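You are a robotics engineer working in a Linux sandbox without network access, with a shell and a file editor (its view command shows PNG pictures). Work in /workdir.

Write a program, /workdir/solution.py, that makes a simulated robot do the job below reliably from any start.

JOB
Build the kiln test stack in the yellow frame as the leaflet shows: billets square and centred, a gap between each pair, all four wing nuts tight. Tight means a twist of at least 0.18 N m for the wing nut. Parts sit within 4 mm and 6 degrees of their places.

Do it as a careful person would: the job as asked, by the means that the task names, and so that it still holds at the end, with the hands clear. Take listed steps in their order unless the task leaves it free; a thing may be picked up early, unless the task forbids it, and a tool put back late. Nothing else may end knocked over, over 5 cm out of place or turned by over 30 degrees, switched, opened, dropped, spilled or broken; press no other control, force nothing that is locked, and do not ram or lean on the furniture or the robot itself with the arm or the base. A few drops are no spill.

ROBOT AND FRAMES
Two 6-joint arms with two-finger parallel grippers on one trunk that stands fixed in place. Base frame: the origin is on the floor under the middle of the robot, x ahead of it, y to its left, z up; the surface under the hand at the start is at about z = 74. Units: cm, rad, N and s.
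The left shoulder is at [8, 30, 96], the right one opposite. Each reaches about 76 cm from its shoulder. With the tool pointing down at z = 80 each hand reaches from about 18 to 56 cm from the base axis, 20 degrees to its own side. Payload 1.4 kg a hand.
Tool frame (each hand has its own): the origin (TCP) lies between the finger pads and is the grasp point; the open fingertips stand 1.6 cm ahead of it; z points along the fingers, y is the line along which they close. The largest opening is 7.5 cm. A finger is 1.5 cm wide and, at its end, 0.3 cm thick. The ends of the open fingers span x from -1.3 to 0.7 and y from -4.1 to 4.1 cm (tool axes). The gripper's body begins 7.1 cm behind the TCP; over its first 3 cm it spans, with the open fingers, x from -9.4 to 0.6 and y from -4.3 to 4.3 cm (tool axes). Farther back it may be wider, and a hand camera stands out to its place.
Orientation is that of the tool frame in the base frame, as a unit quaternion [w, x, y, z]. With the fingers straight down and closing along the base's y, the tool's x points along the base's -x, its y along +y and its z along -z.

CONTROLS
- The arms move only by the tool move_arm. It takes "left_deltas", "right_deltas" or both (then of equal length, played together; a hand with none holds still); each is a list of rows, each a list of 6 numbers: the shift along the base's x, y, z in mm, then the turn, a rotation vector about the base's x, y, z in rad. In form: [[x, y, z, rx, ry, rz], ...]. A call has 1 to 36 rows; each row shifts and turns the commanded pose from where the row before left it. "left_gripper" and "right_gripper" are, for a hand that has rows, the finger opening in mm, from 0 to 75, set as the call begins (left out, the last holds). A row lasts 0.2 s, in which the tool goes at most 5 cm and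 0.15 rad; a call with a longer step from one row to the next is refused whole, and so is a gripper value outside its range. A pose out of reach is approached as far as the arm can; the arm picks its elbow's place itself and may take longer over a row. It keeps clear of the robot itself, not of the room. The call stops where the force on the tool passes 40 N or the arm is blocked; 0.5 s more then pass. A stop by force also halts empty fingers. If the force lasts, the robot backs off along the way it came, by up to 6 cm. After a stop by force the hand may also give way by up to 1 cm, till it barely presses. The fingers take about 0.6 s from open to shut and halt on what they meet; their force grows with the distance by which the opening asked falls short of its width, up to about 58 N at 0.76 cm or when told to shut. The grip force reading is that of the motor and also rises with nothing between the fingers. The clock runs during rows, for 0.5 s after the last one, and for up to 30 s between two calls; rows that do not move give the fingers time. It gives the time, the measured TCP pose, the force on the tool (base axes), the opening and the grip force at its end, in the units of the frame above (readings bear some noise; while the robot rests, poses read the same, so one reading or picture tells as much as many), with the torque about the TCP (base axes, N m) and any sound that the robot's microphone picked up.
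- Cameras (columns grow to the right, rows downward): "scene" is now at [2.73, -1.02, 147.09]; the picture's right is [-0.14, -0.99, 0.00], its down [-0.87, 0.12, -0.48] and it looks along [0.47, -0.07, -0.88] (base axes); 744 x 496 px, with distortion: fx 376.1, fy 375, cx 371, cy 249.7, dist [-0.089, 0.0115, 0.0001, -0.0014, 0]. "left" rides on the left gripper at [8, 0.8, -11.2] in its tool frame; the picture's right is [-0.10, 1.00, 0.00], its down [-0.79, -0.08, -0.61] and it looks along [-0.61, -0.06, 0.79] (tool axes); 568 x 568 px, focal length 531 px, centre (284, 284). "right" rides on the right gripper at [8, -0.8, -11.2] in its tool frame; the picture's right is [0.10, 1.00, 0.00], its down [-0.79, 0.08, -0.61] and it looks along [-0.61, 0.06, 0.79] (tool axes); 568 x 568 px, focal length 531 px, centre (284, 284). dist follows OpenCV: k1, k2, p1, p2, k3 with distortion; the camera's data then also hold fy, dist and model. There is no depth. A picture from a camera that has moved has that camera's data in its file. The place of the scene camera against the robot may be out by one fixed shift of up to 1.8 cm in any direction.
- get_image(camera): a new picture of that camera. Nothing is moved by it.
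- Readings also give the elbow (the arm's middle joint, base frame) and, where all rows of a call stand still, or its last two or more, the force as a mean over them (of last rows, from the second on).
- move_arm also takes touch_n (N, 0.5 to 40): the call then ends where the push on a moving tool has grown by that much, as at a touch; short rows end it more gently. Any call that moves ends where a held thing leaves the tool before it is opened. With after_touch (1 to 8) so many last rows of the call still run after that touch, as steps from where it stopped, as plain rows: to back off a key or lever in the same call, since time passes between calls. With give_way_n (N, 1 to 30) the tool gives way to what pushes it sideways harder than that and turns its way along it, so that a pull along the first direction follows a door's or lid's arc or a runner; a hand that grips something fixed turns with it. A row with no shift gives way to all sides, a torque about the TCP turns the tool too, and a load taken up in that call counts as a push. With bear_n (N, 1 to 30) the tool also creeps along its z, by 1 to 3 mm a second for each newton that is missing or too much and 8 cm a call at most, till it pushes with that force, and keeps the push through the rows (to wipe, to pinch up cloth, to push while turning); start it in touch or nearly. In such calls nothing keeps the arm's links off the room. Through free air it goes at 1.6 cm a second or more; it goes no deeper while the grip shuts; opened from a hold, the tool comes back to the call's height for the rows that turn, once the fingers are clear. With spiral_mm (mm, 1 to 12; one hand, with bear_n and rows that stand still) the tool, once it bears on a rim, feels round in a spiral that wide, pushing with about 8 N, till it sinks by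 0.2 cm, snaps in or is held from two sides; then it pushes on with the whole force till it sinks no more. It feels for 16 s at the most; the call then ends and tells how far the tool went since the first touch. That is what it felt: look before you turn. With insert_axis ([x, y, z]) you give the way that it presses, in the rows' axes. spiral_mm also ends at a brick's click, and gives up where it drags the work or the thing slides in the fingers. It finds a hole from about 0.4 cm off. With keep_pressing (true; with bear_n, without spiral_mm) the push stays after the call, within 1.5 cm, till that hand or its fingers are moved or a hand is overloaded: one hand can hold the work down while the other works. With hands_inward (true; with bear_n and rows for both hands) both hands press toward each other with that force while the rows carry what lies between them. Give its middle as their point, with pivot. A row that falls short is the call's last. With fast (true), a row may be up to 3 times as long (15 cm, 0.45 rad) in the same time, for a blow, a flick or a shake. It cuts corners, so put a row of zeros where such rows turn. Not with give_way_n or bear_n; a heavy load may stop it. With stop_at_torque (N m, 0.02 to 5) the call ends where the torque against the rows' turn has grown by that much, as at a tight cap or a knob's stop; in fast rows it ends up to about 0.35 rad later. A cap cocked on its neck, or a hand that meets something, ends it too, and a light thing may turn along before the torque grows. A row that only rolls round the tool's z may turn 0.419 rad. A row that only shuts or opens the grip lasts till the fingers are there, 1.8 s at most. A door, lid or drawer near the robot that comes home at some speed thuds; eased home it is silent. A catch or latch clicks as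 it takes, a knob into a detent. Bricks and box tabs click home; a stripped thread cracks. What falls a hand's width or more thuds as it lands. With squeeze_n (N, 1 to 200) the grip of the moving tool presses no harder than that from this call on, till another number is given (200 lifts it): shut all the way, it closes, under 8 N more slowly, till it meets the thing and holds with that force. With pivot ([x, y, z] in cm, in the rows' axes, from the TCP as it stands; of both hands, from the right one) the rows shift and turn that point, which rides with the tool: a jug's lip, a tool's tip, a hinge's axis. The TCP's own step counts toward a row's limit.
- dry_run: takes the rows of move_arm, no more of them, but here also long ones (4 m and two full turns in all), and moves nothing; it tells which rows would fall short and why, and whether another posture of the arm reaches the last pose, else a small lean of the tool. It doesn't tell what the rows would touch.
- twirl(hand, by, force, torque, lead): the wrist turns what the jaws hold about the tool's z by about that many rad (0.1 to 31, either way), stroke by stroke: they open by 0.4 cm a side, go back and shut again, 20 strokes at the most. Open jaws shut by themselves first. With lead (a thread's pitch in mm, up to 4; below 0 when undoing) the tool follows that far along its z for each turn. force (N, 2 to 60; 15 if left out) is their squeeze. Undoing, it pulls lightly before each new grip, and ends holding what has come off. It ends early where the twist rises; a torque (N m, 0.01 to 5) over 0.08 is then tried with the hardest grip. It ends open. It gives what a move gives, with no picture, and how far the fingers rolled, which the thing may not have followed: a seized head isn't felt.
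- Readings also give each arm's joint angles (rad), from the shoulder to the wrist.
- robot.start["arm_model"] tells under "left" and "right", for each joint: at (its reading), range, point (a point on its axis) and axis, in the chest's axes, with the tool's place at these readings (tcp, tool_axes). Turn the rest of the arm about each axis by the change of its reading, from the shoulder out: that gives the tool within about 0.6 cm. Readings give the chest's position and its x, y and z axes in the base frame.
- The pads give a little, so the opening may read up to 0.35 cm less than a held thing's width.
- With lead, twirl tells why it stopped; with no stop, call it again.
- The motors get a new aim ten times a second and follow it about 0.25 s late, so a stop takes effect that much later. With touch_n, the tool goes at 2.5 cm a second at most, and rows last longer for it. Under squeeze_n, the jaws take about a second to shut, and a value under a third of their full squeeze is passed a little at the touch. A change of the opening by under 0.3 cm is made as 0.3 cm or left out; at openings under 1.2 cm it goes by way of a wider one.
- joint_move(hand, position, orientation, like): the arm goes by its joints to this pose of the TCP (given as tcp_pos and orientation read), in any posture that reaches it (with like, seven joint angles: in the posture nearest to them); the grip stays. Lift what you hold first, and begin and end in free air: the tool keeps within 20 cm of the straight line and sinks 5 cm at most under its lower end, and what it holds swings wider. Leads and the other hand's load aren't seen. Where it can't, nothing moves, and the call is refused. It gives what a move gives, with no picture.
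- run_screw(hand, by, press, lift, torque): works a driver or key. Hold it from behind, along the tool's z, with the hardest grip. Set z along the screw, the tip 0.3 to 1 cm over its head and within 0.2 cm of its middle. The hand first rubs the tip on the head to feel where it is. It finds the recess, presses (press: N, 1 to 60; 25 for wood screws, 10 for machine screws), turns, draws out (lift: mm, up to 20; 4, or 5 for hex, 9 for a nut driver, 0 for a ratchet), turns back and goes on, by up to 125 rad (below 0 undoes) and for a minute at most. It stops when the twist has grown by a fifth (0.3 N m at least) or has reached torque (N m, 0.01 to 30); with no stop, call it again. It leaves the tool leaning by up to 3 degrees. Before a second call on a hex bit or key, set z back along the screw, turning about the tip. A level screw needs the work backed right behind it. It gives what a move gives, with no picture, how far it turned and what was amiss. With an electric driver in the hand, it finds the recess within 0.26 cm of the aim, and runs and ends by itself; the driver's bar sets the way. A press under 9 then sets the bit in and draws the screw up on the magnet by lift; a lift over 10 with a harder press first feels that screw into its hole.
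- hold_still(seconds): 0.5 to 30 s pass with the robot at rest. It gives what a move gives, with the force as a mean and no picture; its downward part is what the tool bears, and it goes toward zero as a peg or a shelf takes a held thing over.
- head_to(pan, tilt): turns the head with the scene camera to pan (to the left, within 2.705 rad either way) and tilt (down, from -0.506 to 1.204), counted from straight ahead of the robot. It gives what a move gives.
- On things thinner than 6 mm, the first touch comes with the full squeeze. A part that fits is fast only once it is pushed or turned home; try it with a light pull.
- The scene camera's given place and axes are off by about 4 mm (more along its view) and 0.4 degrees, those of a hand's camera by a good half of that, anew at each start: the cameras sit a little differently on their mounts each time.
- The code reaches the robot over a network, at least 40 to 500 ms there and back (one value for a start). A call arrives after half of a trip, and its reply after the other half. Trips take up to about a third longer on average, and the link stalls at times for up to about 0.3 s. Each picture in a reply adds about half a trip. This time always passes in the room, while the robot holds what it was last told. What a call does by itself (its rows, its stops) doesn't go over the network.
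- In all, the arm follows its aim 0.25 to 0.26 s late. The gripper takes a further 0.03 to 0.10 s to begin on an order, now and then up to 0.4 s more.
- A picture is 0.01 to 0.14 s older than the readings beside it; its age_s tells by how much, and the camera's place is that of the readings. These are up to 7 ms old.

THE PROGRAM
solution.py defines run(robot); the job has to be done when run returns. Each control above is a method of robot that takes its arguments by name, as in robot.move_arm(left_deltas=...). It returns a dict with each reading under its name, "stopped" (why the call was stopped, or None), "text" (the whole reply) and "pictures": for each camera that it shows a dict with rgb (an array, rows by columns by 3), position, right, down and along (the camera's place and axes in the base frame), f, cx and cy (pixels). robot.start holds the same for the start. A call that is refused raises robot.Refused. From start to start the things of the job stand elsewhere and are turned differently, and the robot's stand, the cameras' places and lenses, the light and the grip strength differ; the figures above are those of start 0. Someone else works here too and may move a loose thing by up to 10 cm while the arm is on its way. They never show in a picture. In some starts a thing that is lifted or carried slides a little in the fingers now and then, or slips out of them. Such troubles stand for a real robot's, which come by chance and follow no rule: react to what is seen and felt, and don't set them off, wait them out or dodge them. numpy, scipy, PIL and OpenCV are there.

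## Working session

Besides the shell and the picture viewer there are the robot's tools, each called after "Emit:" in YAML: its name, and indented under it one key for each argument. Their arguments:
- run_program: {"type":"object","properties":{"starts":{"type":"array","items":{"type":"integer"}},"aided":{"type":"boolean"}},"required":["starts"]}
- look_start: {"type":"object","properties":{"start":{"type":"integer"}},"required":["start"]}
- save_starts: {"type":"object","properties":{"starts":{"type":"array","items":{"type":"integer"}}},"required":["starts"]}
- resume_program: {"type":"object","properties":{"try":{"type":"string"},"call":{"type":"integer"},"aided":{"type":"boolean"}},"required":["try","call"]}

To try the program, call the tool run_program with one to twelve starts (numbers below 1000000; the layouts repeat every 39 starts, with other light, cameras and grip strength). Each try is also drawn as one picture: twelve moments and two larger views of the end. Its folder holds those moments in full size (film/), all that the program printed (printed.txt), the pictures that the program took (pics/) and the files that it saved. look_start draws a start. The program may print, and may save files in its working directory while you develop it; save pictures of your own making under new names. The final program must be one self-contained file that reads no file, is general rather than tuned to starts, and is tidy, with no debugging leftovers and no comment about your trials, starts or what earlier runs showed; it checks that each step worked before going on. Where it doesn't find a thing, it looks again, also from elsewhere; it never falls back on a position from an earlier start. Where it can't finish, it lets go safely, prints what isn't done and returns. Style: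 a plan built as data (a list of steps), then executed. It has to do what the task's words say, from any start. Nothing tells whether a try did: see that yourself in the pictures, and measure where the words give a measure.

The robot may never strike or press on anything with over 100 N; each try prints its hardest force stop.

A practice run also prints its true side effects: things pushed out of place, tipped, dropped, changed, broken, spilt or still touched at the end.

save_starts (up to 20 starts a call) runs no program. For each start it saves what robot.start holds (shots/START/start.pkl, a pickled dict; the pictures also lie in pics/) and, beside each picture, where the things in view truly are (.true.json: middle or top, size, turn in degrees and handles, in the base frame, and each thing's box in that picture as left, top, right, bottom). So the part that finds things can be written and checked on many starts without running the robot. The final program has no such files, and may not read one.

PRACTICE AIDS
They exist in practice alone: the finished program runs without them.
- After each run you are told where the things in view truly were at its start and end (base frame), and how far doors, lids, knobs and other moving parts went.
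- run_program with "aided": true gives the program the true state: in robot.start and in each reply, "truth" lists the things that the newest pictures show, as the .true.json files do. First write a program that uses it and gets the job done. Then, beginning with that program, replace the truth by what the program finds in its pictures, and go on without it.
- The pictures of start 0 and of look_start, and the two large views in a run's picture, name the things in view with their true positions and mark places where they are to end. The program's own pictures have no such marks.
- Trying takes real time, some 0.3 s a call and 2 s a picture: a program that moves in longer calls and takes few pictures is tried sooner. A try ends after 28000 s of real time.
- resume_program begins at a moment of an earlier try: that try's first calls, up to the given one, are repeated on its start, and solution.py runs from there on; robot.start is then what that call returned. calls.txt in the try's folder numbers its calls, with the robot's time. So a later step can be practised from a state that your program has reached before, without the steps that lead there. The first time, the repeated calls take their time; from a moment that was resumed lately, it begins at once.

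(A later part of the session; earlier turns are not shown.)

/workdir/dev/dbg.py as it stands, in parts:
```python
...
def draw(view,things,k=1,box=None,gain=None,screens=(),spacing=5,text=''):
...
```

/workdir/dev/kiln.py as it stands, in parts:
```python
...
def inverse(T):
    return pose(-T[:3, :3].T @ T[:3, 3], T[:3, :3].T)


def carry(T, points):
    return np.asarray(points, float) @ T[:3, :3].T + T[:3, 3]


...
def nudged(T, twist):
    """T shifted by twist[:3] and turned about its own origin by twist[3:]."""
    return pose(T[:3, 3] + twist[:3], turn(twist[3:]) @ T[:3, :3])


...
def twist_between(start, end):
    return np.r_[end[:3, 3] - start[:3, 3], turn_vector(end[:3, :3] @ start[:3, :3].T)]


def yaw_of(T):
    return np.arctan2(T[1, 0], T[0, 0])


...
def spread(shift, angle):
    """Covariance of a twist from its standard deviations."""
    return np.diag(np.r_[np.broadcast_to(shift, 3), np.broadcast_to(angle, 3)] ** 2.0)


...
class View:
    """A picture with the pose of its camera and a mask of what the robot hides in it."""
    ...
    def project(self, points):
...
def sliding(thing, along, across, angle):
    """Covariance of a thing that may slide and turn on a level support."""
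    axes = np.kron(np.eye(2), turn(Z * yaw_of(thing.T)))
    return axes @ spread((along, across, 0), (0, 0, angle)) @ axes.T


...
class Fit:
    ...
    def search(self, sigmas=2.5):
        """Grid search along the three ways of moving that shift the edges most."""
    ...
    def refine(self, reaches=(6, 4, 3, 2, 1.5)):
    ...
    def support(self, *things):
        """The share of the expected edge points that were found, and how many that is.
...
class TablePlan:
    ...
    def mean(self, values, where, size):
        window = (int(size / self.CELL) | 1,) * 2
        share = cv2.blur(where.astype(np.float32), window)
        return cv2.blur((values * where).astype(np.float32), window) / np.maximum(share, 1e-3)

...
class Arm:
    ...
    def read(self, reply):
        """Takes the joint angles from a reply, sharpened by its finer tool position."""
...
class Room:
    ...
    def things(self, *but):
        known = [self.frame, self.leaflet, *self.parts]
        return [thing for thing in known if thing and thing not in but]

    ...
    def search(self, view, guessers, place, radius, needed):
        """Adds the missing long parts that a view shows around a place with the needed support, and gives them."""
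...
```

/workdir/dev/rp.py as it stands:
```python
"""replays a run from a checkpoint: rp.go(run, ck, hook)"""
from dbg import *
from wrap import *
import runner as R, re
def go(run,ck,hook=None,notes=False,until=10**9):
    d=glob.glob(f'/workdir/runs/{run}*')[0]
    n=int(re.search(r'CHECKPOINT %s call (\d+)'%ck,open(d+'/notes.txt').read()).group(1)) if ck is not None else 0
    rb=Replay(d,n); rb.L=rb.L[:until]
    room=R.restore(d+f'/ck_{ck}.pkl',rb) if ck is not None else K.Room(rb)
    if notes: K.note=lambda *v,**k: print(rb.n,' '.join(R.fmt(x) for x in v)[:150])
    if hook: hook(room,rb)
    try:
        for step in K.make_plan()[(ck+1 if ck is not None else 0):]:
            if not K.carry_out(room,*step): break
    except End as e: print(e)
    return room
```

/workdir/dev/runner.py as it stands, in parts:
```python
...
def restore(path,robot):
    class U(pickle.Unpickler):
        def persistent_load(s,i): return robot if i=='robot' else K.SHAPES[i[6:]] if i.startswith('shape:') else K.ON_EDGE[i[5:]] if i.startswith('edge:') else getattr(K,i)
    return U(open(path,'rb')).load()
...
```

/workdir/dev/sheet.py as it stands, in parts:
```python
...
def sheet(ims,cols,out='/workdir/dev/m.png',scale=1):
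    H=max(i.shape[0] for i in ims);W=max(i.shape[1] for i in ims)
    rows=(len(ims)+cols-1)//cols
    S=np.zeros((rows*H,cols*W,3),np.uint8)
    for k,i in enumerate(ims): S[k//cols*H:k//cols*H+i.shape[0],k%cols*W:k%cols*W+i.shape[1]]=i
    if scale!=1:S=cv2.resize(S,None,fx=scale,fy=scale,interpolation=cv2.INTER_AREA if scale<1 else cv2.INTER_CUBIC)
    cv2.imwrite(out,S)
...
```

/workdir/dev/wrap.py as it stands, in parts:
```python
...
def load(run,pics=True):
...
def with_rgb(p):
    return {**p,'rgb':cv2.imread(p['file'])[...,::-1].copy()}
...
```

Emit:
run_program:
  starts: [208,209,210,211,212,213,214,215,216,217,218,242]

```text
start 208: the program ran to its end; ended at 2086 s after 929 calls; force stops 0; side effects: none; picture: runs/043_start208/film.png
truly, at the start (base frame, cm): red-ended billet middle [34.4, 7.1, 75.5], turned 7.0 degrees; red-ended billet middle [34.9, -36.4, 75.5], turned 3.0 degrees; drilled sticker middle [45.8, 22.6, 74.8], turned 4.0 degrees; drilled sticker middle [60.1, -35.0, 74.8], turned -4.0 degrees; green-ended billet middle [31.1, -27.2, 75.2], turned 3.0 degrees; green-ended billet middle [32.0, 24.0, 75.2], turned -4.0 degrees; drilled sticker middle [56.2, 22.5, 74.8], turned -37.0 degrees; drilled sticker middle [53.6, -30.6, 74.8], turned -11.0 degrees; blue-ended billet middle [29.6, 16.3, 74.9], turned 2.0 degrees; blue-ended billet middle [33.5, -45.0, 74.9], turned 2.0 degrees; clamp bar middle [52.2, -8.3, 74.9], turned 6.0 degrees; clamp bar middle [59.3, -9.3, 74.9], turned -2.0 degrees; wing nut middle [27.7, 36.9, 74.8], turned 44.0 degrees; wing nut middle [33.6, 31.3, 74.8], turned -156.0 degrees; wing nut middle [34.1, -56.3, 74.8], turned -179.0 degrees; wing nut middle [41.6, -52.7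, 74.8], turned -112.0 degrees
truly, at the end (base frame, cm): red-ended billet middle [34.3, -9.9, 78.1], turned -90.0 degrees; red-ended billet middle [41.5, -10.1, 78.1], turned 90.0 degrees; drilled sticker middle [37.9, -3.1, 80.4], turned 90.0 degrees; drilled sticker middle [38.1, -17.1, 84.3], turned 90.0 degrees; green-ended billet middle [41.8, -10.1, 82.4], turned 90.0 degrees; green-ended billet middle [34.4, -9.9, 82.4], turned -90.0 degrees; drilled sticker middle [38.1, -3.0, 84.4], turned -90.0 degrees; drilled sticker middle [38.0, -17.1, 80.4], turned 90.0 degrees; blue-ended billet middle [34.6, -10.1, 86.0], turned -91.0 degrees; blue-ended billet middle [41.7, -10.1, 86.1], turned 90.0 degrees; clamp bar middle [38.1, -3.1, 87.8], turned -90.0 degrees; clamp bar middle [38.0, -17.1, 87.8], turned -90.0 degrees; wing nut middle [29.8, -3.0, 89.8], turned 177.0 degrees; wing nut middle [46.2, -3.0, 89.9], turned 124.0 degrees; wing nut middle [29.8, -17.0, 89.8], turned 133.0 degrees; wing nut middle [46.2, -17.0, 89.9], turned 109.0 degrees
thread on a sticker: the sticker slipped out of the fingers
lay a green billet: the fingers met something
thread on a bar: the bar slipped out of the fingers
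done
cpu 107 s, mem 348 MB

start 209: the program ran to its end; ended at 2200 s after 1127 calls; force stops 0; side effects: none; picture: runs/043_start209/film.png
truly, at the start (base frame, cm): red-ended billet middle [36.9, 8.5, 75.5], turned 1.0 degrees; red-ended billet middle [38.8, -36.3, 75.5], turned 4.0 degrees; drilled sticker middle [55.9, 17.5, 74.8], turned 3.0 degrees; drilled sticker middle [54.3, -41.7, 74.8], turned 14.0 degrees; green-ended billet middle [37.1, -27.4, 75.2], turned -9.0 degrees; green-ended billet middle [35.4, 25.1, 75.2], turned -8.0 degrees; drilled sticker middle [69.1, 27.3, 74.8], turned -27.0 degrees; drilled sticker middle [62.4, -39.5, 74.8], turned 9.0 degrees; blue-ended billet middle [35.3, 16.5, 74.9], turned 2.0 degrees; blue-ended billet middle [36.8, -46.4, 74.9], turned -3.0 degrees; clamp bar middle [56.7, -9.3, 74.9], turned 2.0 degrees; clamp bar middle [61.6, -9.2, 74.9], turned 179.0 degrees; wing nut middle [41.2, 39.2, 74.8], turned -95.0 degrees; wing nut middle [48.4, 34.4, 75.1], turned 17.0 degrees; wing nut middle [33.0, -54.6, 75.1], turned -20.0 degrees
truly, at the end (base frame, cm): red-ended billet middle [39.2, -10.0, 78.1], turned -90.0 degrees; red-ended billet middle [46.8, -10.1, 78.1], turned 90.0 degrees; drilled sticker middle [42.9, -17.1, 80.4], turned 90.0 degrees; drilled sticker middle [42.9, -3.1, 80.4], turned 90.0 degrees; green-ended billet middle [46.8, -10.0, 82.4], turned 90.0 degrees; green-ended billet middle [39.1, -10.0, 82.3], turned -90.0 degrees; drilled sticker middle [43.1, -17.1, 84.3], turned -90.0 degrees; drilled sticker middle [43.0, -3.1, 84.3], turned 90.0 degrees; blue-ended billet middle [39.5, -9.9, 86.0], turned -90.0 degrees; blue-ended billet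 middle [46.8, -10.2, 86.0], turned 90.0 degrees; clamp bar middle [42.9, -3.0, 87.8], turned -90.0 degrees; clamp bar middle [42.9, -17.1, 87.8], turned -90.0 degrees; wing nut middle [34.8, -3.0, 89.8], turned -56.0 degrees; wing nut middle [51.2, -3.0, 89.8], turned -46.0 degrees; wing nut middle [51.2, -17.0, 89.9], turned 106.0 degrees; wing nut middle [34.8, -17.0, 89.8], turned -46.0 degrees
done
cpu 90 s, mem 290 MB

start 210: the program ran to its end; ended at 2917 s after 1278 calls; force stops 0; side effects: none; picture: runs/043_start210/film.png
truly, at the start (base frame, cm): red-ended billet middle [40.5, 2.7, 75.5], turned 4.0 degrees; red-ended billet middle [40.1, -42.4, 75.5], turned -1.0 degrees; drilled sticker middle [58.2, 14.0, 74.8], turned -7.0 degrees; drilled sticker middle [58.0, -41.0, 74.8], turned -1.0 degrees; green-ended billet middle [42.7, -34.0, 75.2], turned -4.0 degrees; green-ended billet middle [41.5, 20.3, 75.2], turned 10.0 degrees; drilled sticker middle [67.0, 13.4, 74.8], turned 5.0 degrees; drilled sticker middle [65.5, -36.7, 74.8], turned -167.0 degrees; blue-ended billet middle [43.7, 11.3, 74.9], turned 2.0 degrees; blue-ended billet middle [40.6, -50.1, 74.9], turned 1.0 degrees; clamp bar middle [64.6, -11.2, 74.9], turned 166.0 degrees; clamp bar middle [77.9, 16.3, 74.9], turned 163.0 degrees; wing nut middle [41.3, 31.1, 74.8], turned 169.0 degrees; wing nut middle [54.4, 28.7, 75.1], turned -33.0 degrees; wing nut middle [40.8, -58.9, 74.8], turned -171.0 degrees; wing nut middle [53.8, -51.3, 74.8], turned 92.0 degrees
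truly, at the end (base frame, cm): red-ended billet middle [44.2, -15.0, 78.1], turned 90.0 degrees; drilled sticker middle [48.1, -8.1, 84.4], turned 90.0 degrees; drilled sticker middle [47.9, -8.0, 80.4], turned 90.0 degrees; green-ended billet middle [51.8, -15.1, 82.4], turned 90.0 degrees; green-ended billet middle [44.5, -15.1, 82.4], turned 90.0 degrees; drilled sticker middle [48.1, -22.1, 84.3], turned 90.0 degrees; drilled sticker middle [48.0, -22.0, 80.4], turned -90.0 degrees; blue-ended billet middle [44.5, -15.2, 86.0], turned -90.0 degrees; blue-ended billet middle [51.7, -15.2, 86.1], turned 90.0 degrees; clamp bar middle [48.0, -22.1, 87.8], turned -90.0 degrees; clamp bar middle [48.1, -8.1, 87.9], turned 90.0 degrees; wing nut middle [39.8, -8.0, 89.8], turned 163.0 degrees; wing nut middle [56.2, -8.0, 89.9], turned 139.0 degrees; wing nut middle [39.8, -22.0, 89.8], turned -81.0 degrees; wing nut middle [56.2, -22.0, 89.9], turned -82.0 degrees
thread on a sticker: the sticker isn't where it was
thread on a bar: the bar slipped out of the fingers
set on a wing nut: the nut slipped out of the fingers
done
cpu 124 s, mem 310 MB

start 211: the program ran to its end; ended at 2670 s after 1113 calls; force stops 0; side effects: none; picture: runs/043_start211/film.png
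truly, at the start (base frame, cm): red-ended billet middle [38.3, 3.6, 75.5], turned 2.0 degrees; red-ended billet middle [31.2, -40.9, 75.5], turned -178.0 degrees; drilled sticker middle [62.5, 20.2, 74.8], turned -10.0 degrees; drilled sticker middle [66.6, -49.3, 74.8], turned -156.0 degrees; green-ended billet middle [33.3, -32.0, 75.2], turned -7.0 degrees; green-ended billet middle [33.9, 19.0, 75.2], turned 2.0 degrees; drilled sticker middle [53.7, 26.5, 74.8], turned 5.0 degrees; drilled sticker middle [51.3, -50.5, 74.8], turned 173.0 degrees; blue-ended billet middle [33.5, 11.5, 74.9], turned -2.0 degrees; blue-ended billet middle [34.5, -50.3, 74.9], turned -3.0 degrees; clamp bar middle [53.6, -12.6, 74.9], turned -2.0 degrees; clamp bar middle [57.7, -15.0, 74.9], turned 0.0 degrees; wing nut middle [22.8, 29.8, 75.1], turned -31.0 degrees; wing nut middle [39.0, 28.2, 74.8], turned 19.0 degrees; wing nut middle [32.2, -59.6, 74.8], turned 66.0 degrees
truly, at the end (base frame, cm): red-ended billet middle [41.6, -14.8, 78.1], turned -90.0 degrees; red-ended billet middle [34.3, -15.0, 78.1], turned -90.0 degrees; drilled sticker middle [38.0, -22.0, 84.4], turned 90.0 degrees; drilled sticker middle [38.1, -8.1, 84.3], turned -90.0 degrees; green-ended billet middle [41.7, -15.0, 82.4], turned 89.0 degrees; green-ended billet middle [34.3, -15.1, 82.4], turned -90.0 degrees; drilled sticker middle [38.0, -22.1, 80.4], turned -90.0 degrees; drilled sticker middle [38.0, -8.1, 80.4], turned -90.0 degrees; blue-ended billet middle [34.2, -14.9, 86.0], turned -90.0 degrees; blue-ended billet middle [41.6, -15.1, 86.1], turned 90.0 degrees; clamp bar middle [38.0, -22.1, 87.9], turned -90.0 degrees; clamp bar middle [38.1, -8.1, 87.8], turned -90.0 degrees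; wing nut middle [29.8, -22.0, 89.8], turned -77.0 degrees; wing nut middle [46.2, -8.0, 89.9], turned -61.0 degrees; wing nut middle [29.8, -8.0, 89.8], turned 131.0 degrees; wing nut middle [46.2, -22.0, 89.9], turned 71.0 degrees
lay a red billet: the red slipped out of the fingers
lay a red billet: the red slipped out of the fingers
lay a green billet: the green slipped out of the fingers
lay a green billet: the green isn't where it was
lay a blue billet: the fingers met something
lay a blue billet: the fingers met something
thread on a bar: the bar slipped out of the fingers
set on a wing nut: the arm was stopped on its way
set on a wing nut: the nut slipped out of the fingers
set on a wing nut: the nut isn't where it was
set on a wing nut: the nut slipped out of the fingers
set on a wing nut: the nut isn't where it was
set on a wing nut: the fingers missed the nut
done
cpu 162 s, mem 302 MB

start 212: the program ran to its end; ended at 2802 s after 1167 calls; force stops 0; side effects: none; picture: runs/043_start212/film.png
truly, at the start (base frame, cm): red-ended billet middle [26.9, 2.2, 75.5], turned 3.0 degrees; red-ended billet middle [28.5, -41.5, 75.5], turned -2.0 degrees; drilled sticker middle [45.4, 15.2, 74.8], turned -10.0 degrees; drilled sticker middle [45.2, -42.9, 74.8], turned 0.0 degrees; green-ended billet middle [28.7, -32.6, 75.2], turned -7.0 degrees; green-ended billet middle [28.5, 20.0, 75.2], turned -1.0 degrees; drilled sticker middle [53.8, 15.6, 74.8], turned 1.0 degrees; drilled sticker middle [58.8, -47.8, 74.8], turned 39.0 degrees; blue-ended billet middle [27.7, 11.4, 74.9], turned -6.0 degrees; blue-ended billet middle [26.8, -49.6, 74.9], turned 1.0 degrees; clamp bar middle [46.4, -15.0, 74.9], turned 1.0 degrees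; clamp bar middle [53.1, -19.6, 74.9], turned -4.0 degrees; wing nut middle [28.8, 30.2, 74.8], turned -54.0 degrees; wing nut middle [35.0, 32.6, 75.1], turned 13.0 degrees; wing nut middle [31.4, -62.3, 75.1], turned -8.0 degrees; wing nut middle [28.3, -57.9, 74.8], turned -163.0 degrees
truly, at the end (base frame, cm): red-ended billet middle [36.5, -15.1, 78.1], turned -90.0 degrees; red-ended billet middle [29.2, -15.2, 78.1], turned -90.0 degrees; drilled sticker middle [33.1, -22.0, 84.4], turned -90.0 degrees; drilled sticker middle [33.1, -22.0, 80.4], turned 91.0 degrees; green-ended billet middle [29.4, -15.2, 82.4], turned 90.0 degrees; green-ended billet middle [36.9, -15.0, 82.4], turned 90.0 degrees; drilled sticker middle [33.0, -8.1, 84.4], turned 90.0 degrees; drilled sticker middle [33.0, -8.1, 80.4], turned 90.0 degrees; blue-ended billet middle [29.4, -15.0, 86.0], turned -90.0 degrees; blue-ended billet middle [36.6, -15.2, 86.1], turned 90.0 degrees; clamp bar middle [33.0, -22.0, 87.9], turned -90.0 degrees; clamp bar middle [33.0, -8.1, 87.8], turned -90.0 degrees; wing nut middle [41.2, -8.0, 89.9], turned -58.0 degrees; wing nut middle [24.8, -8.0, 89.8], turned -62.0 degrees; wing nut middle [24.8, -22.0, 89.8], turned 161.0 degrees; wing nut middle [41.2, -22.0, 89.9], turned 27.0 degrees
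lay a red billet: the red isn't where it was
set on a wing nut: the nut slipped out of the fingers
set on a wing nut: the wing nut doesn't go over its rod
set on a wing nut: the wing nut doesn't go over its rod
set on a wing nut: the wing nut doesn't go over its rod
done
cpu 140 s, mem 304 MB

start 213: the program ran to its end; ended at 1975 s after 932 calls; force stops 0; side effects: none; picture: runs/043_start213/film.png
truly, at the start (base frame, cm): red-ended billet middle [32.7, 17.9, 75.5], turned 1.0 degrees; red-ended billet middle [34.7, -26.4, 75.5], turned -2.0 degrees; drilled sticker middle [47.8, 24.8, 74.8], turned -2.0 degrees; drilled sticker middle [49.0, -30.0, 74.8], turned -5.0 degrees; green-ended billet middle [34.8, -16.3, 75.2], turned 1.0 degrees; green-ended billet middle [31.8, 35.1, 75.2], turned 1.0 degrees; drilled sticker middle [58.0, 48.8, 74.8], turned 147.0 degrees; drilled sticker middle [63.3, -30.9, 74.8], turned 164.0 degrees; blue-ended billet middle [31.7, 25.5, 74.9], turned -2.0 degrees; blue-ended billet middle [30.1, -36.3, 74.9], turned -5.0 degrees; clamp bar middle [54.5, -4.2, 74.9], turned 1.0 degrees; clamp bar middle [55.6, 25.1, 74.9], turned 160.0 degrees; wing nut middle [23.7, 44.8, 74.8], turned -115.0 degrees; wing nut middle [47.2, 44.8, 75.1], turned -39.0 degrees; wing nut middle [23.8, -45.5, 75.1], turned 5.0 degrees; wing nut middle [45.1, -45.3, 75.1], turned 6.0 degrees
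truly, at the end (base frame, cm): red-ended billet middle [34.4, -0.1, 78.1], turned -90.0 degrees; red-ended billet middle [41.6, 0.0, 78.1], turned 90.0 degrees; drilled sticker middle [38.0, 6.9, 80.4], turned -90.0 degrees; drilled sticker middle [38.1, 6.9, 84.4], turned -90.0 degrees; green-ended billet middle [41.8, -0.1, 82.4], turned 90.0 degrees; green-ended billet middle [34.4, -0.2, 82.4], turned -90.0 degrees; drilled sticker middle [38.1, -7.1, 80.4], turned 90.0 degrees; drilled sticker middle [38.0, -7.1, 84.3], turned 90.0 degrees; blue-ended billet middle [34.4, -0.2, 86.0], turned -90.0 degrees; blue-ended billet middle [41.9, -0.3, 86.1], turned 90.0 degrees; clamp bar middle [38.0, -7.1, 87.8], turned -90.0 degrees; clamp bar middle [38.1, 6.9, 87.9], turned 90.0 degrees; wing nut middle [29.8, 7.0, 89.8], turned 73.0 degrees; wing nut middle [46.2, 7.0, 89.9], turned -90.0 degrees; wing nut middle [29.8, -7.0, 89.8], turned -28.0 degrees; wing nut middle [46.2, -7.0, 89.9], turned 119.0 degrees
lay a green billet: the green slipped out of the fingers
set on a wing nut: the fingers missed the nut
done
cpu 80 s, mem 296 MB

start 214: the program ran to its end; ended at 1990 s after 894 calls; force stops 0; side effects: none; picture: runs/043_start214/film.png
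truly, at the start (base frame, cm): red-ended billet middle [37.3, 7.1, 75.5], turned -1.0 degrees; red-ended billet middle [31.1, -36.1, 75.5], turned -1.0 degrees; drilled sticker middle [55.5, 34.7, 74.8], turned 85.0 degrees; drilled sticker middle [48.5, -40.0, 74.8], turned 5.0 degrees; green-ended billet middle [32.4, -27.2, 75.2], turned -8.0 degrees; green-ended billet middle [32.2, 26.4, 75.2], turned 5.0 degrees; drilled sticker middle [58.7, 19.0, 74.8], turned 19.0 degrees; drilled sticker middle [46.7, -66.4, 74.8], turned 77.0 degrees; blue-ended billet middle [33.2, 18.4, 74.9], turned -1.0 degrees; blue-ended billet middle [30.7, -46.3, 74.9], turned -7.0 degrees; clamp bar middle [53.1, -12.2, 74.9], turned -3.0 degrees; clamp bar middle [57.7, -10.3, 74.9], turned 1.0 degrees; wing nut middle [28.3, 33.8, 75.1], turned -2.0 degrees; wing nut middle [48.4, 29.7, 75.1], turned -21.0 degrees; wing nut middle [40.6, -57.8, 74.8], turned -143.0 degrees; wing nut middle [34.3, -57.4, 74.8], turned 170.0 degrees
truly, at the end (base frame, cm): red-ended billet middle [34.5, -10.0, 78.1], turned 90.0 degrees; red-ended billet middle [41.6, -9.8, 78.1], turned 90.0 degrees; drilled sticker middle [38.1, -17.1, 84.4], turned 90.0 degrees; drilled sticker middle [38.1, -3.0, 80.4], turned 90.0 degrees; green-ended billet middle [41.8, -10.1, 82.4], turned 90.0 degrees; green-ended billet middle [34.2, -9.9, 82.4], turned -90.0 degrees; drilled sticker middle [38.0, -3.0, 84.4], turned 90.0 degrees; drilled sticker middle [38.1, -16.9, 80.4], turned 90.0 degrees; blue-ended billet middle [34.3, -10.0, 86.0], turned -90.0 degrees; blue-ended billet middle [41.8, -10.1, 86.1], turned 90.0 degrees; clamp bar middle [38.0, -17.0, 87.8], turned -90.0 degrees; clamp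 bar middle [38.0, -3.1, 87.8], turned -90.0 degrees; wing nut middle [29.8, -3.0, 89.8], turned 17.0 degrees; wing nut middle [46.2, -3.0, 89.9], turned -128.0 degrees; wing nut middle [46.2, -17.0, 89.9], turned -71.0 degrees; wing nut middle [29.8, -17.0, 89.8], turned -25.0 degrees
lay a red billet: the red isn't where it was
done
cpu 75 s, mem 283 MB

start 215: the program ran to its end; ended at 2743 s after 1144 calls; force stops 1, the hardest at 40 N; side effects: none; picture: runs/043_start215/film.png
truly, at the start (base frame, cm): red-ended billet middle [43.4, 7.6, 75.5], turned 3.0 degrees; red-ended billet middle [40.1, -33.8, 75.5], turned 4.0 degrees; drilled sticker middle [60.5, 23.8, 74.8], turned 11.0 degrees; drilled sticker middle [58.1, -40.8, 74.8], turned 0.0 degrees; green-ended billet middle [42.1, -25.4, 75.2], turned 179.0 degrees; green-ended billet middle [39.8, 24.3, 75.2], turned 1.0 degrees; drilled sticker middle [70.7, 29.7, 74.8], turned 174.0 degrees; drilled sticker middle [71.1, -21.0, 74.8], turned -5.0 degrees; blue-ended billet middle [45.0, 16.4, 74.9], turned 3.0 degrees; blue-ended billet middle [40.2, -42.4, 74.9], turned 3.0 degrees; clamp bar middle [66.5, 2.8, 74.9], turned -146.0 degrees; clamp bar middle [64.2, -27.1, 74.9], turned -167.0 degrees; wing nut middle [33.1, 30.0, 75.1], turned -21.0 degrees; wing nut middle [52.4, 33.7, 75.1], turned -40.0 degrees; wing nut middle [33.5, -49.9, 74.8], turned 134.0 degrees
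truly, at the end (base frame, cm): red-ended billet middle [44.2, -10.0, 78.1], turned -90.0 degrees; red-ended billet middle [51.8, -10.0, 78.1], turned 90.0 degrees; drilled sticker middle [47.9, -17.1, 80.4], turned 90.0 degrees; drilled sticker middle [47.9, -3.1, 80.4], turned 90.0 degrees; green-ended billet middle [51.9, -10.2, 82.4], turned -90.0 degrees; green-ended billet middle [44.4, -10.0, 82.3], turned -90.0 degrees; drilled sticker middle [48.1, -3.1, 84.3], turned 90.0 degrees; drilled sticker middle [48.1, -17.0, 84.3], turned -90.0 degrees; blue-ended billet middle [44.2, -10.1, 86.0], turned -90.0 degrees; blue-ended billet middle [52.0, -10.3, 86.1], turned 90.0 degrees; clamp bar middle [48.1, -3.1, 87.9], turned -90.0 degrees; clamp bar middle [48.1, -17.1, 87.8], turned 90.0 degrees; wing nut middle [39.8, -3.0, 89.8], turned -50.0 degrees; wing nut middle [56.2, -3.0, 89.9], turned 95.0 degrees; wing nut middle [39.8, -17.0, 89.8], turned -106.0 degrees; wing nut middle [56.2, -17.0, 89.9], turned 105.0 degrees
set on a wing nut: the wing nut doesn't go over its rod
set on a wing nut: the nut isn't where it was
done
cpu 113 s, mem 287 MB

start 216: the program ran to its end; ended at 2203 s after 1018 calls; force stops 0; side effects: none; picture: runs/043_start216/film.png
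truly, at the start (base frame, cm): red-ended billet middle [35.9, 28.4, 75.5], turned 5.0 degrees; red-ended billet middle [38.0, -17.0, 75.5], turned 5.0 degrees; drilled sticker middle [54.8, 36.2, 74.8], turned 1.0 degrees; drilled sticker middle [53.9, -13.4, 74.8], turned 3.0 degrees; green-ended billet middle [38.4, -7.2, 75.2], turned 7.0 degrees; green-ended billet middle [36.2, 44.9, 75.2], turned 3.0 degrees; drilled sticker middle [63.3, 45.3, 74.8], turned 157.0 degrees; drilled sticker middle [68.8, -27.5, 74.8], turned -154.0 degrees; blue-ended billet middle [39.8, 37.2, 74.9], turned 2.0 degrees; blue-ended billet middle [38.5, -25.0, 74.9], turned 2.0 degrees; clamp bar middle [58.7, 12.0, 74.9], turned -1.0 degrees; clamp bar middle [64.1, 20.3, 74.9], turned -8.0 degrees; wing nut middle [30.2, 55.6, 74.8], turned 98.0 degrees; wing nut middle [49.7, 52.0, 75.1], turned -27.0 degrees; wing nut middle [40.2, -37.9, 75.1], turned -30.0 degrees; wing nut middle [53.8, -35.1, 74.8], turned 155.0 degrees
truly, at the end (base frame, cm): red-ended billet middle [39.2, 9.8, 78.1], turned 90.0 degrees; drilled sticker middle [42.9, 17.0, 80.4], turned -90.0 degrees; drilled sticker middle [42.9, 3.0, 80.4], turned -91.0 degrees; green-ended billet middle [39.4, 10.0, 82.3], turned -90.0 degrees; green-ended billet middle [46.7, 10.0, 82.4], turned -90.0 degrees; drilled sticker middle [43.0, 17.0, 84.4], turned 90.0 degrees; drilled sticker middle [42.9, 3.0, 84.3], turned -90.0 degrees; blue-ended billet middle [46.6, 10.1, 86.1], turned -90.0 degrees; blue-ended billet middle [39.3, 9.8, 86.0], turned 90.0 degrees; clamp bar middle [43.1, 16.9, 87.8], turned 90.0 degrees; clamp bar middle [43.0, 2.9, 87.8], turned 90.0 degrees; wing nut middle [34.8, 17.0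, 89.8], turned -139.0 degrees; wing nut middle [51.2, 17.0, 89.9], turned -105.0 degrees; wing nut middle [34.8, 3.0, 89.8], turned 112.0 degrees; wing nut middle [51.2, 3.0, 89.9], turned -53.0 degrees
lay a red billet: the red slipped out of the fingers
done
cpu 84 s, mem 306 MB

start 217: the program ran to its end; ended at 2226 s after 1064 calls; force stops 0; side effects: none; picture: runs/043_start217/film.png
truly, at the start (base frame, cm): red-ended billet middle [25.0, 7.5, 75.5], turned 0.0 degrees; red-ended billet middle [29.1, -36.2, 75.5], turned 7.0 degrees; drilled sticker middle [47.6, 36.5, 74.8], turned 2.0 degrees; drilled sticker middle [42.9, -39.4, 74.8], turned 2.0 degrees; green-ended billet middle [27.9, -27.4, 75.2], turned 1.0 degrees; green-ended billet middle [25.4, 25.2, 75.2], turned -3.0 degrees; drilled sticker middle [45.6, 12.4, 74.8], turned 35.0 degrees; drilled sticker middle [55.3, -37.6, 74.8], turned 28.0 degrees; blue-ended billet middle [26.2, 17.0, 74.9], turned 2.0 degrees; blue-ended billet middle [27.5, -44.8, 74.9], turned 0.0 degrees; clamp bar middle [46.9, -14.5, 74.9], turned 3.0 degrees; clamp bar middle [52.8, -12.5, 74.9], turned -1.0 degrees; wing nut middle [30.2, 33.9, 75.1], turned -25.0 degrees; wing nut middle [42.2, 32.3, 74.8], turned -97.0 degrees; wing nut middle [33.1, -55.8, 75.1], turned -16.0 degrees; wing nut middle [32.3, -50.9, 74.8], turned -10.0 degrees
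truly, at the end (base frame, cm): red-ended billet middle [36.7, -10.1, 78.1], turned 90.0 degrees; red-ended billet middle [29.2, -10.1, 78.1], turned 90.0 degrees; drilled sticker middle [33.0, -17.0, 84.4], turned -90.0 degrees; drilled sticker middle [33.0, -3.0, 80.4], turned 90.0 degrees; green-ended billet middle [36.7, -10.1, 82.4], turned 90.0 degrees; green-ended billet middle [29.2, -9.9, 82.4], turned -90.0 degrees; drilled sticker middle [33.1, -3.0, 84.4], turned 90.0 degrees; drilled sticker middle [33.0, -17.0, 80.4], turned 90.0 degrees; blue-ended billet middle [29.3, -10.0, 86.0], turned -90.0 degrees; blue-ended billet middle [36.7, -10.1, 86.1], turned 90.0 degrees; clamp bar middle [32.9, -17.1, 87.9], turned -90.0 degrees; clamp bar middle [33.0, -3.1, 87.8], turned -90.0 degrees; wing nut middle [24.8, -3.0, 89.8], turned -85.0 degrees; wing nut middle [41.2, -3.0, 89.9], turned -99.0 degrees; wing nut middle [41.2, -17.0, 89.9], turned -97.0 degrees; wing nut middle [24.8, -17.0, 89.8], turned -69.0 degrees
lay a red billet: the red isn't where it was
set on a wing nut: the wing nut doesn't go over its rod
done
cpu 98 s, mem 285 MB

start 218: the program ran to its end; ended at 2344 s after 1182 calls; force stops 0; side effects: none; picture: runs/043_start218/film.png
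truly, at the start (base frame, cm): red-ended billet middle [45.1, 8.6, 75.5], turned 0.0 degrees; red-ended billet middle [44.4, -35.0, 75.5], turned 0.0 degrees; drilled sticker middle [58.5, 17.8, 74.8], turned -4.0 degrees; drilled sticker middle [58.2, -33.0, 74.8], turned 6.0 degrees; green-ended billet middle [43.1, -27.8, 75.2], turned -1.0 degrees; green-ended billet middle [43.6, 25.8, 75.2], turned 10.0 degrees; drilled sticker middle [66.2, 19.0, 74.8], turned 14.0 degrees; drilled sticker middle [66.5, -43.9, 74.8], turned 7.0 degrees; blue-ended billet middle [43.7, 16.2, 74.9], turned -1.0 degrees; blue-ended billet middle [41.4, -44.0, 74.9], turned -12.0 degrees; clamp bar middle [61.8, -6.6, 74.9], turned -167.0 degrees; clamp bar middle [67.9, -9.7, 74.9], turned 1.0 degrees; wing nut middle [36.9, 34.0, 75.1], turned -22.0 degrees; wing nut middle [51.1, 35.4, 75.1], turned -40.0 degrees; wing nut middle [38.5, -53.2, 75.1], turned 12.0 degrees
truly, at the end (base frame, cm): red-ended billet middle [44.4, -10.0, 78.1], turned -90.0 degrees; red-ended billet middle [51.7, -10.2, 78.1], turned 90.0 degrees; drilled sticker middle [48.0, -17.0, 80.4], turned 90.0 degrees; drilled sticker middle [48.1, -3.0, 80.4], turned 90.0 degrees; green-ended billet middle [51.8, -10.1, 82.4], turned 90.0 degrees; green-ended billet middle [44.2, -9.9, 82.3], turned -90.0 degrees; drilled sticker middle [48.1, -3.1, 84.3], turned 90.0 degrees; drilled sticker middle [48.0, -17.0, 84.3], turned 90.0 degrees; blue-ended billet middle [44.4, -10.0, 86.0], turned -90.0 degrees; blue-ended billet middle [51.9, -10.0, 86.0], turned 90.0 degrees; clamp bar middle [48.1, -3.1, 87.8], turned -90.0 degrees; clamp bar middle [48.0, -17.1, 87.8], turned -90.0 degrees; wing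 nut middle [39.8, -3.0, 89.8], turned -46.0 degrees; wing nut middle [56.2, -3.0, 89.8], turned -179.0 degrees; wing nut middle [39.8, -17.0, 89.8], turned -70.0 degrees; wing nut middle [56.2, -17.0, 89.9], turned 103.0 degrees
done
cpu 87 s, mem 289 MB

start 242: the program ran to its end; ended at 2165 s after 1050 calls; force stops 2, the hardest at 49 N; side effects: none; picture: runs/043_start242/film.png
truly, at the start (base frame, cm): red-ended billet middle [39.5, -2.7, 75.5], turned -5.0 degrees; red-ended billet middle [37.3, -45.9, 75.5], turned 179.0 degrees; drilled sticker middle [41.0, 33.4, 74.8], turned -79.0 degrees; drilled sticker middle [69.7, -54.2, 74.8], turned 70.0 degrees; green-ended billet middle [37.7, -38.3, 75.2], turned -1.0 degrees; green-ended billet middle [35.3, 16.8, 75.2], turned 0.0 degrees; drilled sticker middle [60.5, 15.2, 74.8], turned -169.0 degrees; drilled sticker middle [53.8, -46.0, 74.8], turned -165.0 degrees; blue-ended billet middle [40.4, 8.5, 74.9], turned 0.0 degrees; blue-ended billet middle [36.2, -54.2, 74.9], turned -4.0 degrees; clamp bar middle [57.9, -12.8, 74.9], turned -174.0 degrees; clamp bar middle [64.1, -19.5, 74.9], turned 7.0 degrees; wing nut middle [37.1, 25.2, 75.1], turned -37.0 degrees; wing nut middle [51.5, 15.2, 75.1], turned 5.0 degrees; wing nut middle [34.1, -66.1, 74.8], turned 90.0 degrees; wing nut middle [54.9, -64.1, 75.1], turned -34.0 degrees
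truly, at the end (base frame, cm): red-ended billet middle [39.3, -20.2, 78.1], turned 90.0 degrees; red-ended billet middle [46.6, -20.0, 78.1], turned -90.0 degrees; drilled sticker middle [43.1, -13.1, 84.4], turned -90.0 degrees; drilled sticker middle [43.1, -27.1, 84.4], turned 90.0 degrees; green-ended billet middle [46.8, -20.0, 82.4], turned 90.0 degrees; green-ended billet middle [39.3, -20.3, 82.4], turned 90.0 degrees; drilled sticker middle [43.1, -27.1, 80.4], turned -90.0 degrees; drilled sticker middle [43.0, -12.9, 80.4], turned -90.0 degrees; blue-ended billet middle [39.4, -20.2, 86.0], turned -90.0 degrees; blue-ended billet middle [46.7, -20.1, 86.1], turned 90.0 degrees; clamp bar middle [42.9, -27.1, 87.9], turned -90.0 degrees; clamp bar middle [43.1, -13.1, 87.8], turned -90.0 degrees; wing nut middle [34.8, -13.0, 89.8], turned -3.0 degrees; wing nut middle [51.2, -13.0, 89.9], turned -71.0 degrees; wing nut middle [34.8, -27.0, 89.8], turned -49.0 degrees; wing nut middle [51.2, -27.0, 89.9], turned -169.0 degrees
set on a wing nut: the wing nut doesn't go over its rod
done
cpu 91 s, mem 312 MB
```

```bash
cd /workdir; sort -n /tmp/mem.log | tail -1; cat dev/acc.py; ls runs/043_start215; cat runs/043_start215/printed.txt | head; grep -n "placed blue\|overseen blue\|placed green\|overseen green" runs/043_start215/notes.txt runs/043_start213/notes.txt| cut -c1-170
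```

```text
2440
import re,glob,sys,numpy as np
for d in sorted(glob.glob('/workdir/runs/'+sys.argv[1]+'*')):
    L=open(d+'/notes.txt').read().split('\n'); out=[]
    for i,l in enumerate(L):
        m=re.match(r'\d+ move (red|green|blue) (\w+) \S+ \[.*?\] \[(\S+) .*?\] (\S+)',l)
        if m: cur=f'{m[1][0]}{m[2][0]} p{m[4]} b{m[3]}'
        m=re.match(r'\d+ down \[(\S+) (\S+) (\S+)',l)
        if m: dn=f'down {m[1]} {m[2]} {m[3]}'
        m=re.match(r'\d+ placed (red|green|blue) \[(\S+) (\S+)',l)
        if m and 'found' in L[i-1]: out.append(f'{cur} {dn} hand {m[2]} {m[3]}')
        elif m: out.append(f'      scene {m[1]} {m[2]} {m[3]}')
    print(d[-8:]); print('\n'.join(out[:int(sys.argv[2])]))
calls.txt
ck_0.pkl
ck_1.pkl
ck_10.pkl
ck_11.pkl
ck_12.pkl
ck_13.pkl
ck_14.pkl
ck_15.pkl
ck_16.pkl
ck_17.pkl
ck_18.pkl
ck_19.pkl
ck_2.pkl
ck_20.pkl
ck_21.pkl
ck_22.pkl
ck_23.pkl
ck_24.pkl
ck_25.pkl
ck_26.pkl
ck_27.pkl
ck_28.pkl
ck_3.pkl
ck_4.pkl
ck_5.pkl
ck_6.pkl
ck_7.pkl
ck_8.pkl
ck_9.pkl
film
film.png
log.pkl
notes.txt
ov
pics
printed.txt
solution.py
set on a wing nut: the wing nut doesn't go over its rod
set on a wing nut: the nut isn't where it was
done
cpu 113 s, mem 287 MB
runs/043_start215/notes.txt:233:171 placed green [0.19 0.10 -0.00] 0.08
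runs/043_start215/notes.txt:250:192 placed green [-0.00 -0.02 -0.00] 0.30
runs/043_start215/notes.txt:254:195 overseen green (0.98 186) [0.02 -0.23 0.00 | -0.0 -0.0 -0.1] <46>
runs/043_start215/notes.txt:255:195 overseen green (0.99 191) [0.03 0.09 0.00 | -0.0 -0.0 0.2] <47>
runs/043_start215/notes.txt:256:195 placed green [0.21 -0.13 -0.00] 0.00
runs/043_start215/notes.txt:257:195 placed green [0.02 0.07 -0.00] 0.09
runs/043_start215/notes.txt:429:296 placed blue [0.21 0.11 -0.00] 0.14
runs/043_start215/notes.txt:445:314 placed blue [-0.16 0.02 -0.00] 0.30
runs/043_start215/notes.txt:449:317 overseen blue (0.99 196) [0.01 -0.24 0.00 | 0.0 -0.0 -0.2] <79>
runs/043_start215/notes.txt:450:317 overseen blue (0.97 194) [0.06 -0.04 0.00 | -0.0 -0.0 0.1] <80>
runs/043_start215/notes.txt:451:317 placed blue [0.22 -0.13 -0.00] 0.02
runs/043_start215/notes.txt:452:317 placed blue [-0.11 -0.01 -0.00] 0.16
runs/043_start213/notes.txt:159:141 placed green [-0.05 0.19 0.00] 0.04
runs/043_start213/notes.txt:211:171 placed green [-0.08 -0.15 -0.00] 0.11
runs/043_start213/notes.txt:215:174 overseen green (0.97 190) [0.01 -0.18 -0.00 | -0.0 -0.0 0.1] <39>
runs/043_start213/notes.txt:216:174 overseen green (0.99 193) [-0.02 0.03 -0.00 | -0.0 -0.0 0.1] <40>
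runs/043_start213/notes.txt:217:174 placed green [-0.04 0.01 0.00] 0.17
runs/043_start213/notes.txt:218:174 placed green [-0.10 -0.12 -0.00] 0.04
runs/043_start213/notes.txt:308:254 placed blue [0.05 0.02 -0.00] 0.03
runs/043_start213/notes.txt:327:274 placed blue [-0.06 -0.10 -0.00] 0.11
runs/043_start213/notes.txt:331:277 overseen blue (0.99 198) [-0.03 -0.13 -0.00 | 0.0 -0.0 -0.2] <66>
runs/043_start213/notes.txt:332:277 overseen blue (1.00 202) [-0.02 0.08 -0.00 | 0.0 -0.0 -0.1] <67>
runs/043_start213/notes.txt:333:277 placed blue [0.02 -0.11 -0.00] 0.17
runs/043_start213/notes.txt:334:277 placed blue [-0.08 -0.02 -0.00] 0.23
```

```bash
cd /workdir/dev; cat > truth043.py <<'E'
import numpy as np
N=(np.nan,np.nan)
TR={208:((38,-10),(34.3,-9.9),(41.5,-10.1),(34.4,-9.9),(41.8,-10.1),(34.6,-10.1),(41.7,-10.1)),
209:((43,-10),(39.2,-10.0),(46.8,-10.1),(39.1,-10.0),(46.8,-10.0),(39.5,-9.9),(46.8,-10.2)),
210:((48,-15),(44.2,-15.0),N,(44.5,-15.1),(51.8,-15.1),(44.5,-15.2),(51.7,-15.2)),
211:((38,-15),(34.3,-15.0),(41.6,-14.8),(34.3,-15.1),(41.7,-15.0),(34.2,-14.9),(41.6,-15.1)),
212:((33,-15),(29.2,-15.2),(36.5,-15.1),(29.4,-15.2),(36.9,-15.0),(29.4,-15.0),(36.6,-15.2)),
213:((38,0),(34.4,-0.1),(41.6,0.0),(34.4,-0.2),(41.8,-0.1),(34.4,-0.2),(41.9,-0.3)),
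214:((38,-10),(34.5,-10.0),(41.6,-9.8),(34.2,-9.9),(41.8,-10.1),(34.3,-10.0),(41.8,-10.1)),
215:((48,-10),(44.2,-10.0),(51.8,-10.0),(44.4,-10.0),(51.9,-10.2),(44.2,-10.1),(52.0,-10.3)),
216:((43,10),(39.2,9.8),N,(39.4,10.0),(46.7,10.0),(39.3,9.8),(46.6,10.1)),
217:((33,-10),(29.2,-10.1),(36.7,-10.1),(29.2,-9.9),(36.7,-10.1),(29.3,-10.0),(36.7,-10.1)),
218:((48,-10),(44.4,-10.0),(51.7,-10.2),(44.2,-9.9),(51.8,-10.1),(44.4,-10.0),(51.9,-10.0)),
242:((43,-20),(39.3,-20.2),(46.6,-20.0),(39.3,-20.3),(46.8,-20.0),(39.4,-20.2),(46.7,-20.1))}
def off(s):
    t=np.array(TR[s],float); return t[1:]-t[0]-np.array([(-3.7,0),(3.7,0)]*3)
E
cat > acc2.py <<'E'
from rp import *
from truth043 import *
E=[];M=[];T=[]
for s in TR:
    room=R.restore(f'/workdir/runs/043_start{s}/ck_28.pkl',None); F=room.frame.T
    m=[]
    for k in('red','green','blue'):
        ps=sorted([carry(inverse(F),p.T[:3,3])[:2] for p in room.parts if p.kind==k],key=lambda p:p[0]); m+=[ps[0]-(-3.7,0),ps[1]-(3.7,0)]
    m=np.array(m); t=off(s); E.append(t-m); M.append(m); T.append(t)
    print(s,'frame err',F[:2,3]-TR[s][0],'%.2f'%np.degrees(yaw_of(F)),' '.join('%5.2f,%5.2f'%tuple(e) for e in t-m))
E,M,T=map(np.array,(E,M,T))
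for nm,A in (('true-meas',E),('meas',M),('true',T)): print(nm,'mean',np.nanmean(A,0).ravel(),'\n   sd',np.nanstd(A,0).ravel())
E
python3 acc2.py
```

```text
208 frame err [-0.73  0.53] 0.14 -0.04,-0.05 -0.00, 0.00  0.06,-0.07  0.07,-0.09  0.18,-0.19  0.04,-0.16
209 frame err [1.16 0.78] 0.17  0.01,-0.04  0.02, 0.04  0.05, 0.04  0.05, 0.02 -0.02,-0.05  0.03,-0.06
210 frame err [-1.14  0.2 ] -0.02  0.00, 0.05   nan,  nan  0.07,-0.05  0.03,-0.13  0.10,-0.22  0.14,-0.17
211 frame err [0.92 0.66] 0.10  0.03, 0.02 -0.00, 0.02  0.12,-0.04  0.10,-0.03  0.08,-0.07  0.11,-0.05
212 frame err [-1.41 -0.56] -0.00  0.02,-0.03  0.01,-0.04 -0.07,-0.10 -0.05,-0.01 -0.06,-0.11 -0.04,-0.10
213 frame err [ 0.06 -1.12] 0.28 -0.03,-0.02  0.04,-0.06  0.20,-0.08  0.14,-0.11  0.18,-0.18  0.18,-0.19
214 frame err [1.1  0.52] 0.07 -0.00,-0.01 -0.03, 0.02  0.05, 0.03  0.03, 0.04  0.13,-0.03  0.07,-0.07
215 frame err [-0.51  0.26] -0.16 -0.07,-0.05  0.00, 0.01  0.08,-0.07 -0.01,-0.08  0.01,-0.08  0.08,-0.17
216 frame err [0.52 0.72] -0.08 -0.02, 0.03   nan,  nan -0.03, 0.02  0.06, 0.00  0.06,-0.03 -0.01, 0.01
217 frame err [-1.08  0.32] 0.04  0.02,-0.03 -0.04, 0.04  0.09, 0.05  0.01, 0.01  0.05,-0.05 -0.02, 0.03
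218 frame err [1.38 0.19] 0.29 -0.02,-0.06  0.04,-0.01  0.08,-0.02  0.00,-0.10  0.08,-0.07  0.08,-0.08
242 frame err [-1.03 -1.35] -0.12 -0.00, 0.00 -0.03, 0.02  0.03,-0.09 -0.01,-0.02 -0.02,-0.13  0.04,-0.13
true-meas mean [-0.01 -0.01  0.    0.01  0.06 -0.03  0.03 -0.04  0.06 -0.1   0.06 -0.09] 
   sd [0.03 0.03 0.03 0.03 0.07 0.05 0.05 0.05 0.07 0.06 0.06 0.07]
meas mean [-0.01 -0.04 -0.04 -0.03 -0.04 -0.01  0.06 -0.03  0.01  0.04 -0.01 -0.04] 
   sd [0.11 0.11 0.11 0.12 0.14 0.1  0.1  0.06 0.13 0.09 0.11 0.08]
true mean [-0.02 -0.06 -0.06 -0.02  0.02 -0.04  0.09 -0.07  0.07 -0.07  0.05 -0.13] 
   sd [0.1  0.1  0.1  0.12 0.11 0.13 0.06 0.06 0.12 0.11 0.13 0.11]
```

```bash
cd /workdir/dev; cat > acc3.py <<'E'
from rp import *
from truth043 import *
import copy
for s in TR:
    d=f'/workdir/runs/043_start{s}'; txt=open(d+'/notes.txt').read()
    n13=int(re.search(r'CHECKPOINT 13 call (\d+)',txt).group(1))
    st,L=load(d)
    pics=[(n,r['pictures']['scene']) for n,name,k,r,t in L if 'scene' in (r.get('pictures') or {}) and n>=n13-1]
    out=[]
    for n,p in pics:
        if abs(np.array(p['along'])-st['pictures']['scene']['along']).max()>0.05: continue
        ck=max(int(a) for a,b in re.findall(r'CHECKPOINT (\d+) call (\d+)',txt) if int(b)<=n+1)
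        room=R.restore(d+f'/ck_{ck}.pkl',None)
        view=View(with_rgb(p)); view.T=nudged(view.T,room.scene_error)
        Fit([view],[room.frame],{view:spread(0.3,0.004)},room.parts,spacing=3).search().refine()
        m=[]
        for part in sorted([q for q in room.parts if q.kind=='blue'],key=lambda q:q.T[0,3]):
            f=Fit([view],[part],{part:sliding(part,0.5,0.3,0.02)},room.things(),spacing=2).search().refine()
            m.append(carry(inverse(room.frame.T),part.T[:3,3])[:2])
        e=(off(s)[4:]-(np.array(m)-[(-3.7,0),(3.7,0)])).mean(0)
        out.append('ck%d %5.2f,%5.2f'%(ck,*e))
    print(s,' | '.join(out[:1]+out[1:][-5:]))
E
python3 acc3.py
```

```text
208 ck13  0.11,-0.17 | ck13  0.11,-0.18 | ck13  0.11,-0.18 | ck14  0.11,-0.18
209 ck13  0.00,-0.05 | ck14  0.01,-0.05
210 ck13  0.12,-0.19 | ck13  0.12,-0.19 | ck13  0.12,-0.19 | ck13  0.12,-0.19 | ck14  0.12,-0.21 | ck21  0.16,-0.21
211 ck13  0.10,-0.06 | ck17  0.10,-0.12 | ck17  0.10,-0.11 | ck17  0.10,-0.12 | ck17  0.10,-0.12 | ck19  0.12,-0.13
212 ck13 -0.05,-0.10 | ck21 -0.03,-0.10 | ck21 -0.03,-0.10 | ck21 -0.03,-0.10 | ck21 -0.03,-0.10
213 ck13  0.18,-0.19 | ck17  0.20,-0.18
214 ck13  0.10,-0.04
215 ck13  0.05,-0.12 | ck14  0.04,-0.13 | ck15  0.05,-0.13 | ck21  0.07,-0.13
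216 ck13  0.02,-0.01 | ck13  0.02,-0.01 | ck13  0.02,-0.01 | ck14  0.03,-0.01
217 ck13  0.02,-0.01 | ck19  0.03,-0.01
218 ck13  0.08,-0.08 | ck13  0.08,-0.07 | ck14  0.08,-0.07 | ck14  0.07,-0.08
242 ck13  0.01,-0.14 | ck13  0.01,-0.14 | ck14  0.02,-0.16 | ck21  0.05,-0.13
```

```bash
cd /workdir/dev; cat > acc4.py <<'E'
from rp import *
from truth043 import *
ims=[]
for s in (210,211,212,213,215,217,242):
    d=f'/workdir/runs/043_start{s}'; txt=open(d+'/notes.txt').read()
    st,L=load(d)
    pics=[(n,r['pictures']['scene']) for n,name,k,r,t in L if 'scene' in (r.get('pictures') or {}) and abs(np.array(r['pictures']['scene']['along'])-st['pictures']['scene']['along']).max()<0.05]
    n,p=pics[-1]
    ck=max(int(a) for a,b in re.findall(r'CHECKPOINT (\d+) call (\d+)',txt) if int(b)<=n+1)
    room=R.restore(d+f'/ck_{ck}.pkl',None)
    view=View(with_rgb(p)); given=view.T; view.T=nudged(view.T,room.scene_error)
    Fit([view],[room.frame],{view:spread(0.3,0.004)},room.parts,spacing=3).search().refine()
    out=[]
    for part in [q for q in room.parts if q.kind in('nut','bar') and q.placed]:
        T0=part.T
        f=Fit([view],[part],{part:sliding(part,0.3,0.3,0.1 if part.kind=='nut' else .01)},room.things(),spacing=1.5).search().refine()
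        out.append('%s %5.2f,%5.2f (%.2f)'%(part.kind,*(part.T[:2,3]-T0[:2,3]),f.support()[0]))
    print(s,ck,'cam rel frame err',twist_between(given,view.T)[:3]-np.r_[room.frame.T[:2,3]-TR[s][0],0],' | '.join(out))
    u=view.project(room.frame.T[:3,3]+10*Z).astype(int)
    if s in(210,213,217): ims.append(draw(view,[room.frame],3,(u[0]-75,u[1]-75,u[0]+75,u[1]+75),screens=room.parts,spacing=3))
sheet(ims,3)
E
python3 acc4.py
```

```text
210 21 cam rel frame err [ 1.23 -0.09  0.05] bar -0.01,-0.10 (1.00) | bar -0.09, 0.07 (0.94) | nut  0.02,-0.03 (0.78) | nut  0.09, 0.14 (0.84) | nut -0.06,-0.08 (0.86)
211 19 cam rel frame err [-0.84 -0.71 -0.21] bar  0.04, 0.12 (0.97) | bar -0.03, 0.10 (0.95) | nut -0.00, 0.03 (0.88) | nut -0.02,-0.02 (0.84)
212 21 cam rel frame err [ 1.4   0.49 -0.7 ] bar  0.00, 0.10 (1.00) | bar -0.01, 0.06 (0.90) | nut  0.10, 0.11 (0.73) | nut  0.01, 0.08 (0.85) | nut  0.14, 0.01 (0.92)
213 17 cam rel frame err [ 0.08  1.08 -0.  ] bar  0.09, 0.01 (0.93) | bar -0.12, 0.11 (0.98) | nut  0.16,-0.43 (0.76)
215 21 cam rel frame err [ 0.65 -0.44  0.16] bar  0.14,-0.10 (0.98) | bar  0.06, 0.08 (0.75) | nut -0.06, 0.04 (0.83) | nut  0.08,-0.02 (0.86) | nut -0.08,-0.05 (0.89)
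217 19 cam rel frame err [ 1.18 -0.39 -0.27] bar  0.06,-0.13 (1.00) | bar -0.08,-0.12 (0.94) | nut  0.04, 0.02 (0.82) | nut -0.03, 0.21 (0.81)
242 21 cam rel frame err [ 1.14  1.32 -0.93] bar  0.14, 0.02 (0.74) | bar -0.07, 0.05 (0.89) | nut  0.06,-0.04 (0.91) | nut  0.07,-0.06 (0.93) | nut  0.05,-0.08 (0.72)
```

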